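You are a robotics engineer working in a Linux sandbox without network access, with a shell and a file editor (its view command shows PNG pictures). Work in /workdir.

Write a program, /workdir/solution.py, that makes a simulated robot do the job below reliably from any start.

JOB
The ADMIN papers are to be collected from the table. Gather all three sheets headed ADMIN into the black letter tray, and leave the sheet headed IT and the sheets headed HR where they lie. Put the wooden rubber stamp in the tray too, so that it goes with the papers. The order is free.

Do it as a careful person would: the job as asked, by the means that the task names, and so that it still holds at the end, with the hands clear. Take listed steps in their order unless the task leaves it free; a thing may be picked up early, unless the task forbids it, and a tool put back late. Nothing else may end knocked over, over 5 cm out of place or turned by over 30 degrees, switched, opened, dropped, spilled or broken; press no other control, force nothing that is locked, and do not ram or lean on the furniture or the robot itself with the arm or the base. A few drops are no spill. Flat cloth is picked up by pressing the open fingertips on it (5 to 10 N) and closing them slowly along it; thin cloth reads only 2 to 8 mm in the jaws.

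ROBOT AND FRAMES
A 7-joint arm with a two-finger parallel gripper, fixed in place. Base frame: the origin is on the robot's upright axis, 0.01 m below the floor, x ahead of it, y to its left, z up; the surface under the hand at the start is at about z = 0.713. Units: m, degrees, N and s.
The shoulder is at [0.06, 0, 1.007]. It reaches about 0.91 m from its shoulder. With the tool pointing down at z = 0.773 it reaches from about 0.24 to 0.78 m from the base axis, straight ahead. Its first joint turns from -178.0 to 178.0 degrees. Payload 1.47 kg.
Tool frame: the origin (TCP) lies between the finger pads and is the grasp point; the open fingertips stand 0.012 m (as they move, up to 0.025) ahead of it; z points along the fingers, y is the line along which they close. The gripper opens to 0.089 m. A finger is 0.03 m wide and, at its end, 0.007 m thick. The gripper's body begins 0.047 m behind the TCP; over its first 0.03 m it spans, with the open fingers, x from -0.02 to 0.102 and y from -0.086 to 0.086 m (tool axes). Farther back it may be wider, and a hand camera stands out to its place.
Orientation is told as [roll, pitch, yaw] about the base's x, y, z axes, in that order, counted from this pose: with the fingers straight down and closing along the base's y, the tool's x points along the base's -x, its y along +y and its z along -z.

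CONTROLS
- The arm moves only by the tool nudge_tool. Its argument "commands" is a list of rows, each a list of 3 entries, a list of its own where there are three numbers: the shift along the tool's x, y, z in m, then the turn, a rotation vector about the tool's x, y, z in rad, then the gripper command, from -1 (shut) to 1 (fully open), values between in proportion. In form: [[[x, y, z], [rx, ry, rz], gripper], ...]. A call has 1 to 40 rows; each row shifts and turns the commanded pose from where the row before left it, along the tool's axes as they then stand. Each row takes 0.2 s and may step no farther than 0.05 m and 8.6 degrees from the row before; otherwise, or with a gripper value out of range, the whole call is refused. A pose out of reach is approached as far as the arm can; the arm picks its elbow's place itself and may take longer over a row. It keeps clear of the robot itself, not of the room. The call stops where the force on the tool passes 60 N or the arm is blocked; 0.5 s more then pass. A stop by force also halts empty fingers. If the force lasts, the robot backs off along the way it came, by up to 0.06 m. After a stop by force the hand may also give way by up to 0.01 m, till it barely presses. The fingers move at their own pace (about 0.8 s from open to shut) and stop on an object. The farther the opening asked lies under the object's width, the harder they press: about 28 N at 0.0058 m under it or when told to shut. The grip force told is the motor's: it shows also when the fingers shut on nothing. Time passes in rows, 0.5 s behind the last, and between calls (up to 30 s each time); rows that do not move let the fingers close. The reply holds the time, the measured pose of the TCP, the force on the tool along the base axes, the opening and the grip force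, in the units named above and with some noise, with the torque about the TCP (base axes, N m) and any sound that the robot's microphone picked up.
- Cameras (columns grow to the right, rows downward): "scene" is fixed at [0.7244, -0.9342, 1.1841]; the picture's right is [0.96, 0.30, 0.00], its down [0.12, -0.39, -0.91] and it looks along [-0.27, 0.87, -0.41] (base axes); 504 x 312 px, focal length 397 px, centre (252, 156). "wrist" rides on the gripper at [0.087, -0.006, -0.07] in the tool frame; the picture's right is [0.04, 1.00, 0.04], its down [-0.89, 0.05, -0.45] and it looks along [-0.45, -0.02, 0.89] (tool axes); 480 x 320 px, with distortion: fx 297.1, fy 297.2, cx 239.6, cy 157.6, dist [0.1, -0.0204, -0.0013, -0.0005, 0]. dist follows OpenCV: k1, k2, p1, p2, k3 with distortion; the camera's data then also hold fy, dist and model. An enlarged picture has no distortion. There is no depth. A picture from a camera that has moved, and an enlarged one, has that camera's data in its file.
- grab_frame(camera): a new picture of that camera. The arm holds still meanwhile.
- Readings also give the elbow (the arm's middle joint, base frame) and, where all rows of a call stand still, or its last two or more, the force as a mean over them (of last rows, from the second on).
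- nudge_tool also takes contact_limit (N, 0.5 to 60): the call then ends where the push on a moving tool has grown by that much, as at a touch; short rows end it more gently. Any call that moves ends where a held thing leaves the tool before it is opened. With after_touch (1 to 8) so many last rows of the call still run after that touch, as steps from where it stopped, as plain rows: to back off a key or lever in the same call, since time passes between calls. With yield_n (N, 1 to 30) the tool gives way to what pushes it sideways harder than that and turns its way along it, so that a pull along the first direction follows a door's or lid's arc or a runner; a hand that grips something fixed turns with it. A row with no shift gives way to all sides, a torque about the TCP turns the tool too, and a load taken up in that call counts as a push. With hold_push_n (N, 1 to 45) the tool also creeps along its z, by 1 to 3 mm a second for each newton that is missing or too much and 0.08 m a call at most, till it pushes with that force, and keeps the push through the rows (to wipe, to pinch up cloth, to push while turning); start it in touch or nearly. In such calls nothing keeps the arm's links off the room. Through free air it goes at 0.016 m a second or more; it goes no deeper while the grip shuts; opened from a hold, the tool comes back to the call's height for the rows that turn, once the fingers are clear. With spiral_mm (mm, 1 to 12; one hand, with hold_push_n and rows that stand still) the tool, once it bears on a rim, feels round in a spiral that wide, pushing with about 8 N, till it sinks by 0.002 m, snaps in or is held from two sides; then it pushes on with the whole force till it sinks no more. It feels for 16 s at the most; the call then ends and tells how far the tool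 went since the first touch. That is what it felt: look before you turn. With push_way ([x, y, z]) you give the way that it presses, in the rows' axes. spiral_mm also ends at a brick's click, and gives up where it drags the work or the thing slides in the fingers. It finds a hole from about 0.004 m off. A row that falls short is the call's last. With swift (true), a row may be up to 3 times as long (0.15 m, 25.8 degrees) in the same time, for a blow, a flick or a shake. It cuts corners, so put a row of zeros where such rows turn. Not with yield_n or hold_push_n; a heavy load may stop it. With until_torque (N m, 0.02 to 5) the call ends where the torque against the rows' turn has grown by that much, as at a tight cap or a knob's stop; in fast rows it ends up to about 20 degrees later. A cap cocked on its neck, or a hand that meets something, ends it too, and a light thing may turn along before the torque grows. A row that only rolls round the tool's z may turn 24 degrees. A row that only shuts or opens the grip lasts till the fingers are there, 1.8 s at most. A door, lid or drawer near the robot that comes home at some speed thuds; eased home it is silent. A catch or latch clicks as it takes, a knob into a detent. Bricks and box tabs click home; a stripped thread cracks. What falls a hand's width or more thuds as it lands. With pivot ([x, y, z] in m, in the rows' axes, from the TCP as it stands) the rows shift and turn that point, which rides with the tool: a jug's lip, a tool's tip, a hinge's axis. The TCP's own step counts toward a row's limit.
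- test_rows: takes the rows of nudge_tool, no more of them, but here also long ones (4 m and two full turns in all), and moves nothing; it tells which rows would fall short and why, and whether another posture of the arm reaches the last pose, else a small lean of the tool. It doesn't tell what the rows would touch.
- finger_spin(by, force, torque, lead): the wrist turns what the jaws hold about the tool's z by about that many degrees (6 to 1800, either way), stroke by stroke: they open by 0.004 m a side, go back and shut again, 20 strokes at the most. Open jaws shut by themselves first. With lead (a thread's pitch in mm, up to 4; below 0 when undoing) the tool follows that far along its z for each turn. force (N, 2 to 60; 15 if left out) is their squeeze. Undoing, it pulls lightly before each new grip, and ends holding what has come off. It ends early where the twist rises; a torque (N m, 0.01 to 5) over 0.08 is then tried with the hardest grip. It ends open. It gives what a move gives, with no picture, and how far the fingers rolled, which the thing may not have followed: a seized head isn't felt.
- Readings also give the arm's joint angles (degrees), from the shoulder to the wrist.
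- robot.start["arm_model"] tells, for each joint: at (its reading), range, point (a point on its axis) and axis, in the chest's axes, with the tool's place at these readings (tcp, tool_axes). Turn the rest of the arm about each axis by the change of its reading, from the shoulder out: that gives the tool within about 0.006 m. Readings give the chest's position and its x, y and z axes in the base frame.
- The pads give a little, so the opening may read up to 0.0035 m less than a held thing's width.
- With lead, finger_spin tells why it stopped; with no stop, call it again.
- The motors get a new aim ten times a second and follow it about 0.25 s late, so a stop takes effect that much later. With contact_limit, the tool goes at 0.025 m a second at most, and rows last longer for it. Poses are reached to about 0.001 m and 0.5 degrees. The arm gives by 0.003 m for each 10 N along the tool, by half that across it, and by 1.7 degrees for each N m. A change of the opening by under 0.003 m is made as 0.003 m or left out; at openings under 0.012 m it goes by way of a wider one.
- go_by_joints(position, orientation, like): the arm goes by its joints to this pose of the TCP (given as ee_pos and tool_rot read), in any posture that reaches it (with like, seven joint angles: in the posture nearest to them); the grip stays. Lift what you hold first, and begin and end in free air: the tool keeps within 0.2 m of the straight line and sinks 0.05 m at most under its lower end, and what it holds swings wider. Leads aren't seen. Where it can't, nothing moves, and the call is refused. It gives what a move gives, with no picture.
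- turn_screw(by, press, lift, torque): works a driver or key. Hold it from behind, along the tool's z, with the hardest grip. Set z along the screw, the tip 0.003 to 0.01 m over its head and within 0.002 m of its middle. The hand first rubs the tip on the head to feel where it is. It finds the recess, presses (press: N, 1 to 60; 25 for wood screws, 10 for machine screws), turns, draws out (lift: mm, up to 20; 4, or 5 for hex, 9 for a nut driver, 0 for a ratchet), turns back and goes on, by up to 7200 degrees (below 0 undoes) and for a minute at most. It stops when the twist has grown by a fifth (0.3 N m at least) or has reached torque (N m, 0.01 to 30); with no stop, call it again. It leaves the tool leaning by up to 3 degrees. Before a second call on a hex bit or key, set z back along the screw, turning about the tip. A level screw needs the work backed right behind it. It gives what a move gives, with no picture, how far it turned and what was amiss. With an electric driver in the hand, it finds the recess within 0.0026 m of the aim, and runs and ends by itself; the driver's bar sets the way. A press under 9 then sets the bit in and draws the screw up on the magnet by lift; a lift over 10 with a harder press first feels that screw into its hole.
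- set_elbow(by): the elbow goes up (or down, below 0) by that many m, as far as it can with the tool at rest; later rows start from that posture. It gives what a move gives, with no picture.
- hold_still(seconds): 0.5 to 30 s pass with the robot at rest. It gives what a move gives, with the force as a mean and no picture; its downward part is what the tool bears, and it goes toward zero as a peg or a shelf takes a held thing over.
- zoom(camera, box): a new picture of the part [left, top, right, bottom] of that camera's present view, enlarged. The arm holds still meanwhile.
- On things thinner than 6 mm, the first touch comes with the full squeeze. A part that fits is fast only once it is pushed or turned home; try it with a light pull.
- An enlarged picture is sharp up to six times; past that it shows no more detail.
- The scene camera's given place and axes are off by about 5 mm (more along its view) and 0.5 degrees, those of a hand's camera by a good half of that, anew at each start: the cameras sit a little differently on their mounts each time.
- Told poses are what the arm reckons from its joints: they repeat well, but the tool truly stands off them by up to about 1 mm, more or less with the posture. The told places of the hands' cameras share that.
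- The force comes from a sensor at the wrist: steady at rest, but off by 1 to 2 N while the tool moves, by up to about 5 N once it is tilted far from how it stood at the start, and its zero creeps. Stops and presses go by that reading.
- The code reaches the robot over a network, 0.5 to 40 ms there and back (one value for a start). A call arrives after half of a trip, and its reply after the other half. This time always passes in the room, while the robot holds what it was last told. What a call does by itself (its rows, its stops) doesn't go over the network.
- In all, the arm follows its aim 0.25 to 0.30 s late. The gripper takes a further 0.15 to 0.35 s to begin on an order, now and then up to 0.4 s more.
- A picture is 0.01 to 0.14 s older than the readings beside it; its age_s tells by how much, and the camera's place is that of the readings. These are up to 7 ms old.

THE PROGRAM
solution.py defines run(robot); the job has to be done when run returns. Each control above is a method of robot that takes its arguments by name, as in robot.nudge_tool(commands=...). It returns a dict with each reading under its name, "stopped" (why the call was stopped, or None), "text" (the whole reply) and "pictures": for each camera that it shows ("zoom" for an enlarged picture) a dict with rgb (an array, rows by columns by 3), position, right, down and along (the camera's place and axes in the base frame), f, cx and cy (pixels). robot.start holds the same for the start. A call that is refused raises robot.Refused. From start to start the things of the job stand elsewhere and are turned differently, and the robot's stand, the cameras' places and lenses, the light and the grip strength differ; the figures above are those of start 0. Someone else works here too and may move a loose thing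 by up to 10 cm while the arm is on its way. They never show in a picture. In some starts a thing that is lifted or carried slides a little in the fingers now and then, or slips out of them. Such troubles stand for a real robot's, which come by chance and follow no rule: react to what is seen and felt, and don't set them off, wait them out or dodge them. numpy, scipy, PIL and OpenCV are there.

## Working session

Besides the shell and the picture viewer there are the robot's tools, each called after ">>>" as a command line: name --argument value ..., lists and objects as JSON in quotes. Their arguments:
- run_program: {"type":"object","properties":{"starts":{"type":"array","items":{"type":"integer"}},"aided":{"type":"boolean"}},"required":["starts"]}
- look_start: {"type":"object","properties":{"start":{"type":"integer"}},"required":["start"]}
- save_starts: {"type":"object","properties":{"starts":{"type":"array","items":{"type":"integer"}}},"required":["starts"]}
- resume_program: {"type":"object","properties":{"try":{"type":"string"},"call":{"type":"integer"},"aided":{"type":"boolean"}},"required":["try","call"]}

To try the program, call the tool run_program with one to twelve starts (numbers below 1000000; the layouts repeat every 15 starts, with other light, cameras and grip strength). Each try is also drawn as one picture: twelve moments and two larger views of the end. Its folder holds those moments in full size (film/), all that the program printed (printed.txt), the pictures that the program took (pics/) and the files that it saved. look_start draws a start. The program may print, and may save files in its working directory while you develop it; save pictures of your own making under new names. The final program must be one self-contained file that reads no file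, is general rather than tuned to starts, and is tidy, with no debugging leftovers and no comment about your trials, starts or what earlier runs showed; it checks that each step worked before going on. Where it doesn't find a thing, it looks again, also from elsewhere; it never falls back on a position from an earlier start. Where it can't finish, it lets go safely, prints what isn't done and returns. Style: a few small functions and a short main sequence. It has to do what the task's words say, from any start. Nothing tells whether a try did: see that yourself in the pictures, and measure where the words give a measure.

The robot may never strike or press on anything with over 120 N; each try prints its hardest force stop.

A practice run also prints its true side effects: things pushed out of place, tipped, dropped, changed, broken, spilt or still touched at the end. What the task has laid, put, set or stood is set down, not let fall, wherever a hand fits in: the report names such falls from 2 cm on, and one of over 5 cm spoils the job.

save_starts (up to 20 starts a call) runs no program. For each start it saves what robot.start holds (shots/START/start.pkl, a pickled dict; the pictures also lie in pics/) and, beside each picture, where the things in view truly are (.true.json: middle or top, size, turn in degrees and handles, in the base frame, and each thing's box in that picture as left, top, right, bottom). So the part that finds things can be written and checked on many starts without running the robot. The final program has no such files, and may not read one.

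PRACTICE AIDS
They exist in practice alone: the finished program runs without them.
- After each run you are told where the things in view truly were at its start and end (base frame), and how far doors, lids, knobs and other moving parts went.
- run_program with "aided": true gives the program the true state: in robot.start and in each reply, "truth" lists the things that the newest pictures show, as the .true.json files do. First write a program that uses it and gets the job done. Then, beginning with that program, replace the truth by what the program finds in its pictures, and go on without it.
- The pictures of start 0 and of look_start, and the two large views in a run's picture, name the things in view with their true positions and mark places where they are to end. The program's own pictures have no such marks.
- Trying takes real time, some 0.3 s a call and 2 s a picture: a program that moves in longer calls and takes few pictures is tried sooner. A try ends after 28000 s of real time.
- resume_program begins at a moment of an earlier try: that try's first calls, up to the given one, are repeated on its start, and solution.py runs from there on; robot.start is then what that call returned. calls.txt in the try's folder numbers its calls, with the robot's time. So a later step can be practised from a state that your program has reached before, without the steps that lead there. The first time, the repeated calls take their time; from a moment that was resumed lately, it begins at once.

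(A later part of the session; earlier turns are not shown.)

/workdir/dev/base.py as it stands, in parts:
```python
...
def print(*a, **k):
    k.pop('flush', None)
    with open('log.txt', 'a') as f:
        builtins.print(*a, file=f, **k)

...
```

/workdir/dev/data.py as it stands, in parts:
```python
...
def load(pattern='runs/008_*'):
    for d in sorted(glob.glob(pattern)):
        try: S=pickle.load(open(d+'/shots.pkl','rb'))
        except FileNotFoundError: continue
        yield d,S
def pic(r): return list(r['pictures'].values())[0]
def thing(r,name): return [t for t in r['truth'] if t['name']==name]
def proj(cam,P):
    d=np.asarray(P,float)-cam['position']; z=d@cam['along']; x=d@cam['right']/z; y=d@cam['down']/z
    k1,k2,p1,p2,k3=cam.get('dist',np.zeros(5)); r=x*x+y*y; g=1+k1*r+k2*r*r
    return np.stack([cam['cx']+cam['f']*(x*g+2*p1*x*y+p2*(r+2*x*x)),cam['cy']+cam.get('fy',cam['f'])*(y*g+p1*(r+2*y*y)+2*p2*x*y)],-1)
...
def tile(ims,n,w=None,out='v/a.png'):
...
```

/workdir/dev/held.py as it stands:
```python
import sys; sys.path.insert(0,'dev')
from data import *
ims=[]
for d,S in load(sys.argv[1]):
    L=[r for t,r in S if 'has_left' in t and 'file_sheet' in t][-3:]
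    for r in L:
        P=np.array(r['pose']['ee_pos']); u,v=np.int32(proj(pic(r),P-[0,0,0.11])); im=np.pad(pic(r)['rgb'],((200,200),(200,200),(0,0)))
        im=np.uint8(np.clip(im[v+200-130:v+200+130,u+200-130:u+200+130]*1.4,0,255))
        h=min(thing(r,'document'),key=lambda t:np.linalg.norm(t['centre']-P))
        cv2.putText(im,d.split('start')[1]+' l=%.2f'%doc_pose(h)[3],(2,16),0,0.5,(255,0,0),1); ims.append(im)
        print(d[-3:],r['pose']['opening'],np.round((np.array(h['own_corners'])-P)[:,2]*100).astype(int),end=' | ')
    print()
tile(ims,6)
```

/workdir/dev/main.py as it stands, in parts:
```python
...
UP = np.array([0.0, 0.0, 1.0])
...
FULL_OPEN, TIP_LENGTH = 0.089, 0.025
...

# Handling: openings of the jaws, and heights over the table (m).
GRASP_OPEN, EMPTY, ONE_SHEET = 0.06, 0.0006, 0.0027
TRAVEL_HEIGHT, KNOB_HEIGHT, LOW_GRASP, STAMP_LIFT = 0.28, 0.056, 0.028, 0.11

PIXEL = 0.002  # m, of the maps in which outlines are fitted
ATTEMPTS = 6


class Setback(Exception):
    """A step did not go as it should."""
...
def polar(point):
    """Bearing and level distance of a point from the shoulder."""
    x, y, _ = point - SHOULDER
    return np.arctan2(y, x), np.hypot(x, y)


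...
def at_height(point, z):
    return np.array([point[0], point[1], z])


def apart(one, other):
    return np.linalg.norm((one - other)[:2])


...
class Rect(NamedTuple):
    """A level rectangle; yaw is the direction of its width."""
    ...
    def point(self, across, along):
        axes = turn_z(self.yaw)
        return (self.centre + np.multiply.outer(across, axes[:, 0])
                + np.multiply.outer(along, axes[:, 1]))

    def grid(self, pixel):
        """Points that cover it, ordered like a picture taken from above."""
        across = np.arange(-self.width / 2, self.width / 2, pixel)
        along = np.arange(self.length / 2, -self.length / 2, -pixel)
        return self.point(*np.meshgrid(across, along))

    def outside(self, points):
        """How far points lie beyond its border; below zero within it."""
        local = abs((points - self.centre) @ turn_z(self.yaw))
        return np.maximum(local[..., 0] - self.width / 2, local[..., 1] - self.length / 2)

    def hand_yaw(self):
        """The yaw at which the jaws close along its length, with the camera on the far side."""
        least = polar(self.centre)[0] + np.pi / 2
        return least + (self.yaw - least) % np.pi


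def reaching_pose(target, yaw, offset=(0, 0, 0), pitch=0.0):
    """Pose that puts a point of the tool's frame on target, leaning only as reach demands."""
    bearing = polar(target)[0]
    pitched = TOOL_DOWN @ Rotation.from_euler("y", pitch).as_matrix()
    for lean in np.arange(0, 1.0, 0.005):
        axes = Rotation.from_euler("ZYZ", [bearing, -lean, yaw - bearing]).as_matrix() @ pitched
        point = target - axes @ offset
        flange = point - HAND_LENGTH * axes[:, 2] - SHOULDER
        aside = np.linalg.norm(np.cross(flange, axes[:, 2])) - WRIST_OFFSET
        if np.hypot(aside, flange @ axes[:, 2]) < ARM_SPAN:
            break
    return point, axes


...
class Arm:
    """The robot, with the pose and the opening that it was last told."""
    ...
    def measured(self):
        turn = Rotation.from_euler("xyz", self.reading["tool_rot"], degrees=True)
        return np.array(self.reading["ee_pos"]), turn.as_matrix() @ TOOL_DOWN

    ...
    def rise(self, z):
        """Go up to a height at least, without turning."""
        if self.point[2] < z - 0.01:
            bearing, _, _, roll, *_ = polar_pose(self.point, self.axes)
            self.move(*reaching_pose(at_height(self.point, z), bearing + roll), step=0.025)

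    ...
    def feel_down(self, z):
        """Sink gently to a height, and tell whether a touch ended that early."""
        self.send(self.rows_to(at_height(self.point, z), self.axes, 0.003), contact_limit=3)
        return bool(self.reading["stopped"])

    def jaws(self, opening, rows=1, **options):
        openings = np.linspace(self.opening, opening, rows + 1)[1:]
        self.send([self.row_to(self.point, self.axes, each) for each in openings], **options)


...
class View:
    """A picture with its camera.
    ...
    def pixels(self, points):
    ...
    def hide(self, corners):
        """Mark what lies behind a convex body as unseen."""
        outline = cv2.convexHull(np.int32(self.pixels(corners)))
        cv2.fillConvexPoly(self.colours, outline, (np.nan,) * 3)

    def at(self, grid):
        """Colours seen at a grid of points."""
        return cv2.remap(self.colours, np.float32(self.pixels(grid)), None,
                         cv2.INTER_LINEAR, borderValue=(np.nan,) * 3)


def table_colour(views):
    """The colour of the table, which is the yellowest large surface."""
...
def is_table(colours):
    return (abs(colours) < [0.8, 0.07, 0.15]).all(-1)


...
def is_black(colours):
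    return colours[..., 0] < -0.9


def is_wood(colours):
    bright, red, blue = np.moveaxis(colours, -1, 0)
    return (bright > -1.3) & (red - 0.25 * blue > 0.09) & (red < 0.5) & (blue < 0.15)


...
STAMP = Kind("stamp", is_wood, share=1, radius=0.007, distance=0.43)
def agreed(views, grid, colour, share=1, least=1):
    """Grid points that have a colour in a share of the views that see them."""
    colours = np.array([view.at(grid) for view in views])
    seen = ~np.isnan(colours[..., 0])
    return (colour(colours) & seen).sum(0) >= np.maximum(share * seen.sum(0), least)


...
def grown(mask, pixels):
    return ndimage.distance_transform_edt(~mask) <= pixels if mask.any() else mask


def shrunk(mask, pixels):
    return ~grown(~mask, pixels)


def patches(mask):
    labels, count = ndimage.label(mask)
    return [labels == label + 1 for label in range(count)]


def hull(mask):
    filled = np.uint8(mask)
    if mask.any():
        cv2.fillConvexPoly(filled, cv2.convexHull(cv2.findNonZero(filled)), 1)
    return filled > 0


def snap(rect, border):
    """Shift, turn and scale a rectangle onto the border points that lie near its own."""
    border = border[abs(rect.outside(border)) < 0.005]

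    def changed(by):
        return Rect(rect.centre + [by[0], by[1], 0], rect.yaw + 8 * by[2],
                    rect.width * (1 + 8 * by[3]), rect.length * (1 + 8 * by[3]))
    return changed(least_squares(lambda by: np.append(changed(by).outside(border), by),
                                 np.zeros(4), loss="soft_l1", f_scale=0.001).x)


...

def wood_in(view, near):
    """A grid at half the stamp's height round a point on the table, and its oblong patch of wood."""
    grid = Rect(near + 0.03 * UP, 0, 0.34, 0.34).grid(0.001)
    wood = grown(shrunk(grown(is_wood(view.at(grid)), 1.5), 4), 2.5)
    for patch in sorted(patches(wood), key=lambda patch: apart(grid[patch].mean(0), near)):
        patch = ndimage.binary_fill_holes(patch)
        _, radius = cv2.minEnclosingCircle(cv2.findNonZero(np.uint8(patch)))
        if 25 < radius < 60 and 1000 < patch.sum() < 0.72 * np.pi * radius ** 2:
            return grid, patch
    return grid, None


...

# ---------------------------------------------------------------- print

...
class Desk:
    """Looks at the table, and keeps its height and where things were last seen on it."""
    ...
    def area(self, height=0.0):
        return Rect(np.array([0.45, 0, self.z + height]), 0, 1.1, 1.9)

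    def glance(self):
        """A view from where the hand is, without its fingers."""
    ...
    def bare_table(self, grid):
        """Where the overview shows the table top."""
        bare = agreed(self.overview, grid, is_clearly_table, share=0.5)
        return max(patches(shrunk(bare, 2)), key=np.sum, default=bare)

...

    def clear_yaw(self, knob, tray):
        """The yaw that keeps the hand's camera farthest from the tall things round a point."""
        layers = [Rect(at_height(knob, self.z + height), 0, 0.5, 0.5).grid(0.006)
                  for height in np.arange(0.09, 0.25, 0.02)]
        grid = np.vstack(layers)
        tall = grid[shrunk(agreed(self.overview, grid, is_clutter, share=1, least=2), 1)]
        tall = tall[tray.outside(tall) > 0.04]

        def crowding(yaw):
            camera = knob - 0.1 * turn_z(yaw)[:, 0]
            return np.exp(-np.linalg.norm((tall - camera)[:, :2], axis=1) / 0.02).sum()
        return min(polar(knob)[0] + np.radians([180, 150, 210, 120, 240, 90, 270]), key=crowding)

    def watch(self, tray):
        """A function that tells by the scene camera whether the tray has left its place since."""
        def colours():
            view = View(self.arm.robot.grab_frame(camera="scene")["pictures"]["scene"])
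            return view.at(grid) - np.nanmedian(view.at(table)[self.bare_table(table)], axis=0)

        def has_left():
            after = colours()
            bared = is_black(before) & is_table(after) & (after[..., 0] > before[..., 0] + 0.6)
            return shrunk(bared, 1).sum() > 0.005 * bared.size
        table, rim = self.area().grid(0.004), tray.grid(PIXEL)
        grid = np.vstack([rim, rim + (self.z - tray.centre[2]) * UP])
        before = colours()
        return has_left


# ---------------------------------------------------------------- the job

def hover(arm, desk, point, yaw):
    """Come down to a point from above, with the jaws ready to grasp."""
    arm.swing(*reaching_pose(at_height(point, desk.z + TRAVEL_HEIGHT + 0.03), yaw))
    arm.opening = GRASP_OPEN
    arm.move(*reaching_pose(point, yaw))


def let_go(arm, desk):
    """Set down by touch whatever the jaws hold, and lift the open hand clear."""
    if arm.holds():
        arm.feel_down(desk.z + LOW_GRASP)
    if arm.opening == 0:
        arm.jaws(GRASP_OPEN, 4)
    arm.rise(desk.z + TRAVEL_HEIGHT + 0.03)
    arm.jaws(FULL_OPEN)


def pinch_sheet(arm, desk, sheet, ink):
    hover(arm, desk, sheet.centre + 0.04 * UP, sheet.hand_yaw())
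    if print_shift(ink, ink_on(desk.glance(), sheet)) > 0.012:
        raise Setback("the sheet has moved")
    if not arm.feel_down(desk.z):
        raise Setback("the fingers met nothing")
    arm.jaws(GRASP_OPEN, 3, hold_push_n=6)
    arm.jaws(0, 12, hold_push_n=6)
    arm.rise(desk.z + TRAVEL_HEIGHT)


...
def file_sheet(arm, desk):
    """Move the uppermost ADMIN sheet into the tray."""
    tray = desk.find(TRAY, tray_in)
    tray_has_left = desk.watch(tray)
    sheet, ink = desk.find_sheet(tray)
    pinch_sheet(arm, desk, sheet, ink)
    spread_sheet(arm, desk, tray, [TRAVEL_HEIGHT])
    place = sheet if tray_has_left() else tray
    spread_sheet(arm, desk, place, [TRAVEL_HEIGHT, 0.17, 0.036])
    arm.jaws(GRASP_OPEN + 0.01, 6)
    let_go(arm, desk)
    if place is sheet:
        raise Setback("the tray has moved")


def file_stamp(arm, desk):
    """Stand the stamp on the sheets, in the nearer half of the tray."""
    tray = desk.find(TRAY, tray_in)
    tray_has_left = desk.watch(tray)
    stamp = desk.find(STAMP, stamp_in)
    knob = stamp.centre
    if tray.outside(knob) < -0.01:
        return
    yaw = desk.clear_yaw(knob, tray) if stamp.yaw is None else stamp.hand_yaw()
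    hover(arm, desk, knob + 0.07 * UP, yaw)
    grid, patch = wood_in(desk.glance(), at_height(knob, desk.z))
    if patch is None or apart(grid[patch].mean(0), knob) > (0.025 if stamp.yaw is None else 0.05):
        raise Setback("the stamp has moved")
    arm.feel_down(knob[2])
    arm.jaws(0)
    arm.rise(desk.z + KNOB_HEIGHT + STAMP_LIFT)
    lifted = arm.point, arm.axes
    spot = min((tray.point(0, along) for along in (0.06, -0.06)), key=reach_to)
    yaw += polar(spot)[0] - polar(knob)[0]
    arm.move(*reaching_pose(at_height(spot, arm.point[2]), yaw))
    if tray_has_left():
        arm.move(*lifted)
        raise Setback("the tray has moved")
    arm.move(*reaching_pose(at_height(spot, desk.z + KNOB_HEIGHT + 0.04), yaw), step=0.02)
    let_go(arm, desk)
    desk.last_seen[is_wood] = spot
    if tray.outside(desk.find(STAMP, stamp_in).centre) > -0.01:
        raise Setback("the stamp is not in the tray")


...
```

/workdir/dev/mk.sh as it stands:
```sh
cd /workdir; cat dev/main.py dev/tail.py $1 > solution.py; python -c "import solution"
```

```bash
cd /workdir && grep -h REFUSED runs/012*/log.txt | cut -c1-260; cat > dev/rp.py <<'E'
import sys,re; sys.path.insert(0,'dev')
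from data import *
from main import *
np.set_printoptions(precision=3,suppress=True,linewidth=200)
class Fake:
    def __init__(s,T): s.start=T; s.q=[]
    def grab_frame(s,camera): return s.q.pop(0)
def view_of(desk,r):
    a=desk.arm; a.reading=r['pose']; a.point,a.axes=a.measured(); a.opening=FULL_OPEN if r['pose']['opening']>0.085 else r['pose']['opening']
    a.robot.q=[r]; return desk.glance()
def desk_of(d,S):
    T=S[0][1]; desk=Desk(Arm(Fake(T)))
    sv=[r for t,r in S if 'survey' in t][:5]
    desk.colour=table_colour([view_of(desk,r) for r in sv])
    m=[float(x) for x in re.findall(r'-?\d+\.\d*(?:e-?\d+)?',[l for l in open(d+'/log.txt') if 'calibrate ->' in l][0].split('->')[1])]
    desk.error=np.array(m[:6]); desk.z=m[6]
    desk.overview=[view_of(desk,r) for r in sv]
    return T,desk
def rgb_at(v,g): return cv2.remap(v.picture['rgb'],np.float32(v.pixels(g)),None,cv2.INTER_LINEAR)
E
cat > dev/t5.py <<'E'
import sys; sys.path.insert(0,'dev')
from rp import *
ims=[]
for d,S in load('runs/012*'):
    T,desk=desk_of(d,S); st=thing(T,'rubber stamp')[0]
    k=[i for i,(t,r) in enumerate(S) if t=='file_stamp/glance'][0]
    for r in (S[k-1][1],S[k][1],S[k+2][1]):
        v=view_of(desk,r); s=thing(r,'rubber stamp')[0]
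        g=Rect(at_height(s['centre'],desk.z+0.06),0,0.12,0.12).grid(0.001)
        ims+=[np.uint8(np.clip(rgb_at(v,g)*1.5,0,255)),is_wood(v.at(g))*1.0]
    if d.endswith('107'):
        L=[(t,r) for t,r in S if 'colours' in t]; bs=[]
        tt=thing(T,'tray')[0]; tray=Rect(np.array(tt['top'])+0.06*UP,np.radians(tt['yaw']),tt['size'][0]*1.05,tt['size'][1]*1.05)
        for i in range(0,len(L),2):
            desk.arm.robot.q=[L[i][1],L[i+1][1]]; m=desk.watch(tray)(); print(m)
            if i==4: bs=[pic(L[i][1])['rgb'],pic(L[i+1][1])['rgb']]
        tile(bs,2,None,'v/b.png')
tile(ims,12)
E
python dev/t5.py
```

```text
[  448] REFUSED file_stamp/find/search/survey/look/swing go_by_joints it found no way there; nothing moved
[  402] REFUSED file_stamp/find/search/survey/look/swing go_by_joints it found no way there; nothing moved
False
False
True
False
False
```

View /workdir/v/a.png

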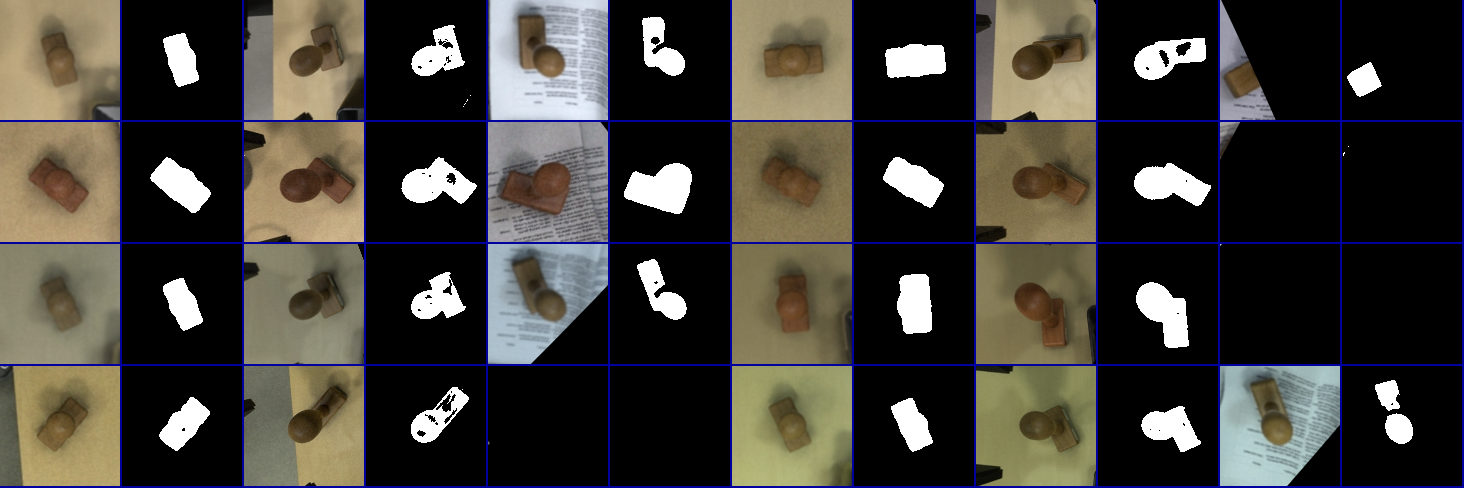

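View /workdir/v/b.png

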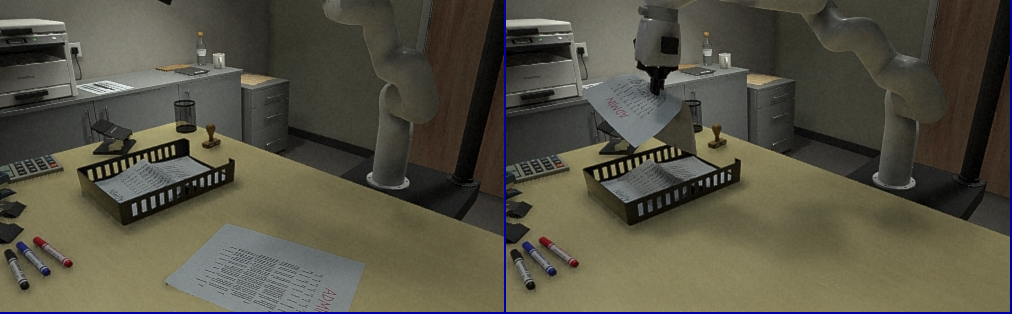

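```bash
cd /workdir && cat > dev/ed.py <<'E'
s=open('/workdir/dev/main.py').read()
def rep(a,b):
    global s
    assert s.count(a)>=1,a
    s=s.replace(a,b); open('/workdir/dev/main.py','w').write(s)
def between(a,b,new):
    global s
    i=s.index(a); j=s.index(b,i) if b else len(s)
    s=s[:i]+new+s[j:]; open('/workdir/dev/main.py','w').write(s)
E
python - <<'E'
import sys; sys.path.insert(0,'dev')
from ed import *
rep("desk.last_seen[is_wood]","desk.last_seen[STAMP]")
rep("(bright > -1.3)","(bright > -2)")
between("def wood_in","# ---------------------------------------------------------------- print",'''def wood_at(view, grid):
    """Solid patches of wood on a millimetre grid."""
    return grown(shrunk(ndimage.binary_fill_holes(grown(is_wood(view.at(grid)), 2)), 5), 3)


def stamp_in(view, near):
    """The stamp's knob round a point on the table, or None. It has a yaw if the stamp lies."""
    grid = Rect(near + 0.03 * UP, 0, 0.34, 0.34).grid(0.001)
    found = [(grid[patch].mean(0), patch) for patch in patches(wood_at(view, grid))]
    for middle, patch in sorted(found, key=lambda pair: apart(pair[0], near)):
        _, radius = cv2.minEnclosingCircle(cv2.findNonZero(np.uint8(patch)))
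        if not (25 < radius < 60 and 900 < patch.sum() < 0.72 * np.pi * radius ** 2):
            continue
        if patch.sum() > 0.86 * hull(patch).sum():  # its neck doesn't show
            return Rect(at_height(middle, near[2] + KNOB_HEIGHT), None, KNOB, KNOB)
        knob = grid[ndimage.maximum_position(ndimage.distance_transform_edt(patch))]
        x, y, _ = middle - knob
        return Rect(at_height(knob, near[2] + KNOB / 2), np.arctan2(y, x), KNOB, KNOB)
    return None


''')
rep('''TRAVEL_HEIGHT, KNOB_HEIGHT, LOW_GRASP, STAMP_LIFT = 0.28, 0.056, 0.028, 0.11''','''TRAVEL_HEIGHT, STAMP_TRAVEL, LOW_GRASP = 0.28, 0.165, 0.028''')
rep('''
# Handling:''','''KNOB, KNOB_HEIGHT = 0.031, 0.061

# Handling:''')
between("    def clear_yaw","# ---------------------------------------------------------------- the job",'''    def clear_yaw(self, knob, tray):
        """The yaw that keeps the hand's camera off tall things, and its fingers off the tray."""
        grid = np.vstack([Rect(at_height(knob, self.z + height), 0, 0.5, 0.5).grid(0.004)
                          for height in np.arange(0.09, 0.25, 0.02)])
        tall = grid[shrunk(agreed(self.overview, grid, is_clutter, least=2), 1)]
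        tall = tall[tray.outside(tall) > 0.04]

        def crowding(yaw):
            hand = Rect(knob, yaw, 0, 0)
            to_camera = np.linalg.norm((tall - hand.point(-0.1, 0))[:, :2], axis=1)
            overlap = max(0.02 - tray.outside(hand.point(0, [-0.04, 0.04])).min(), 0)
            return overlap, np.exp(-to_camera / 0.02).sum()
        return min(polar(knob)[0] + np.radians([180, 150, 210, 120, 240, 90, 270]), key=crowding)

    def watch(self, tray):
        """A function that tells by the scene camera whether the tray has left its place since."""
        def colours():
            view = View(self.arm.robot.grab_frame(camera="scene")["pictures"]["scene"])
            view.hide(np.vstack([rim + 0.02 * UP, rim + 0.3 * UP]).reshape(-1, 3))
            return view.at(around) - np.nanmedian(view.at(table)[self.bare_table(table)], axis=0)

        def has_left():
            both = np.array([before, colours()])
            changed = (is_black(both) & is_table(both[::-1])).any(0)
            changed &= np.ptp(both[..., 0], axis=0) > 0.7
            return shrunk(changed, 1).mean() > 0.008
        table, rim = self.area().grid(0.004), tray.grid(0.01)
        around = Rect(at_height(tray.centre, self.z + 0.03), tray.yaw,
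                      tray.width + 0.15, tray.length + 0.15).grid(PIXEL)
        before = colours()
        return has_left


''')
between("    grid, patch = wood_in(desk.glance()","    lifted = arm.point",'''    grid = Rect(knob, 0, 0.08, 0.08).grid(0.001)
    if wood_at(desk.glance(), grid)[stamp.outside(grid) < -0.008].mean() < 0.85:
        raise Setback("the stamp has moved")
    if arm.feel_down(max(knob[2] - 0.005, desk.z + LOW_GRASP)) and arm.point[2] > knob[2] + 0.02:
        raise Setback("something is in the fingers' way")
    arm.jaws(0)
    arm.rise(desk.z + STAMP_TRAVEL)
''')
rep('''def hover(arm, desk, point, yaw):''','''def hover(arm, desk, point, yaw, opening=GRASP_OPEN):''')
rep('''    arm.opening = GRASP_OPEN
''','''    arm.opening = opening
''')
rep('''sheet.centre + 0.04 * UP, sheet.hand_yaw())''','''sheet.centre + 0.04 * UP, sheet.hand_yaw(), PINCH[0])
    PINCH[0] += 0.005''')
rep('''    arm.jaws(GRASP_OPEN, 3, hold_push_n=6)''','''    arm.jaws(arm.opening, 3, hold_push_n=6)''')
rep('''    place = sheet if''','''    PINCH[0] = 0.05
    place = sheet if''')
rep("ATTEMPTS = 6\n","ATTEMPTS = 6\nPINCH = [0.05]\n")
rep('''    arm.jaws(FULL_OPEN)
''','''    if arm.opening < FULL_OPEN:
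        arm.jaws(FULL_OPEN)
''')
E
cat > dev/t5.py <<'E'
import sys; sys.path.insert(0,'dev')
from rp import *
import main
for d,S in load(sys.argv[1]):
    T,desk=desk_of(d,S); st=thing(T,'rubber stamp')[0]
    k=[i for i,(t,r) in enumerate(S) if t=='file_stamp/glance'][0]
    stamp=stamp_in(view_of(desk,S[k-1][1]),at_height(st['centre'],desk.z)); grid=Rect(stamp.centre,0,0.08,0.08).grid(0.001)
    print(d,(stamp.centre-st['handles'][0])*1000,wood_at(view_of(desk,S[k][1]),grid)[stamp.outside(grid)<-0.008].mean(),end=' ')
    L=[(t,r) for t,r in S if 'colours' in t]
    tt=thing(T,'tray')[0]; tray=Rect(np.array(tt['top'])+0.06*UP,np.radians(tt['yaw']),tt['size'][0]*1.05,tt['size'][1]*1.05)
    print(round(np.degrees(desk.clear_yaw(stamp.centre,tray)-polar(stamp.centre)[0])),end=' ')
    sh=main.shrunk; out=[]
    def spy(m,p):
        r=sh(m,p); out.append(r.mean()); return r
    main.shrunk=spy; o=[]
    for i in range(len(L)-1):
        if 'has_left' in L[i+1][0]: desk.arm.robot.q=[L[i][1],L[i+1][1]]; desk.watch(tray)(); o.append(out[-1])
    o2=[]
    for sft in ((0.02,0,0),(-0.02,0,0),(0,0.02,0),(0,-0.02,0)):
        p=dict(pic(L[3][1])); du=proj(p,tray.centre+sft)-proj(p,tray.centre)
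        p['rgb']=cv2.warpAffine(p['rgb'],np.float32([[1,0,du[0]],[0,1,du[1]]]),(504,312),borderMode=cv2.BORDER_REPLICATE)
        desk.arm.robot.q=[L[2][1],{'pictures':{'scene':p}}]; desk.watch(tray)(); o2.append(out[-1])
    main.shrunk=sh
    print(np.array(o),np.array(o2))
E
python dev/t5.py 'runs/012*'; sh dev/mk.sh
```

```text
Traceback (most recent call last):
  File "/workdir/dev/t5.py", line 8, in <module>
    print(d,(stamp.centre-st['handles'][0])*1000,wood_at(view_of(desk,S[k][1]),grid)[stamp.outside(grid)<-0.008].mean(),end=' ')
                                                                                     ~~~~~~~~~~~~~^^^^^^
  File "/workdir/dev/main.py", line 90, in outside
    local = abs((points - self.centre) @ turn_z(self.yaw))
                                         ~~~~~~^^^^^^^^^^
  File "/workdir/dev/main.py", line 45, in turn_z
    return Rotation.from_rotvec(angle * UP).as_matrix()
                                ~~~~~~^~~~
TypeError: unsupported operand type(s) for *: 'NoneType' and 'float'
```

```bash
cd /workdir && python - <<'E'
import sys; sys.path.insert(0,'dev')
from ed import *
between("\n    def hand_yaw(self)","def reaching_pose",'''

class Knob(NamedTuple):
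    """The stamp's knob; yaw is the direction to its foot if the stamp lies, else None."""
    centre: np.ndarray
    yaw: float | None


def hand_yaw(thing):
    """The yaw at which the jaws close across a thing's yaw, with the camera on the far side."""
    least = polar(thing.centre)[0] + np.pi / 2
    return least + (thing.yaw - least) % np.pi


''')
for n in ("sheet","place","stamp"): rep(n+".hand_yaw()","hand_yaw(%s)"%n)
rep("Rect(at_height(middle, near[2] + KNOB_HEIGHT), None, KNOB, KNOB)","Knob(at_height(middle, near[2] + KNOB_HEIGHT), None)")
rep("Rect(at_height(knob, near[2] + KNOB / 2), np.arctan2(y, x), KNOB, KNOB)","Knob(at_height(knob, near[2] + KNOB_RADIUS), np.arctan2(y, x))")
rep("KNOB, KNOB_HEIGHT = 0.031, 0.061","KNOB_RADIUS, KNOB_HEIGHT = 0.016, 0.061")
rep(" It has a yaw if the stamp lies.","")
rep('''    grid = Rect(knob, 0, 0.08, 0.08).grid(0.001)
    if wood_at(desk.glance(), grid)[stamp.outside(grid) < -0.008].mean() < 0.85:
''','''    if not shows_knob(desk.glance(), knob):
''')
rep('''def stamp_in(''','''def shows_knob(view, centre):
    grid = Rect(centre, 0, 0.08, 0.08).grid(0.001)
    core = np.linalg.norm(grid - centre, axis=-1) < KNOB_RADIUS / 2
    return wood_at(view, grid)[core].mean() > 0.85


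def stamp_in(''')
E
sed -i 's/\[stamp.outside(grid)<-0.008\]/[np.linalg.norm(grid-stamp.centre,axis=-1)<0.011]/' dev/t5.py; python dev/t5.py 'runs/012*'; sh dev/mk.sh
```

```text
runs/012_start105 [-0.522  0.776  4.811] 1.0 270 [0. 0. 0. 0.] [0.033 0.012 0.014 0.014]
runs/012_start107 [ 1.043  0.132 -3.114] 1.0 270 [0. 0. 0. 0. 0.] [0.018 0.017 0.025 0.023]
runs/012_start109 [-1.341 -1.875 -3.485] 1.0 240 [0. 0. 0. 0.] [0.028 0.027 0.021 0.023]
runs/012_start112 [-0.26   0.59   0.137] 1.0 210 [0. 0. 0. 0.] [0.021 0.029 0.011 0.013]
runs/012_start125 [0.368 0.364 7.909] 1.0 210 [0. 0. 0. 0.] [0.01  0.012 0.015 0.015]
runs/012_start136 [-0.212 -0.442  0.539] 1.0 180 [0.    0.    0.    0.005] [0.027 0.027 0.02  0.015]
runs/012_start149 [0.562 1.518 4.741] 1.0 240 [0. 0. 0. 0.] [0.018 0.013 0.014 0.015]
runs/012_start155 [-1.146  1.129  4.855] 1.0 210 [0.    0.    0.    0.002] [0.025 0.022 0.022 0.021]
```

```bash
cd /workdir && python - <<'E'
import sys; sys.path.insert(0,'dev')
from ed import *
rep('''"""A function that tells by the scene camera whether the tray has left its place since."""''','''"""A function that tells by the scene camera how much has changed round the tray since."""''')
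rep("def has_left():","def change():"); rep("return has_left","return change"); rep("shrunk(changed, 1).mean() > 0.008","shrunk(changed, 1).mean()")
rep("sheet if tray_has_left()","sheet if tray_change() > 0.008"); rep("if tray_has_left():","if tray_change() > 0.02:"); rep("tray_has_left","tray_change")
E
sed -i "s/'has_left' in/'change' in/" dev/t5.py dev/held.py; sh dev/mk.sh
```

```text
(no output)
```

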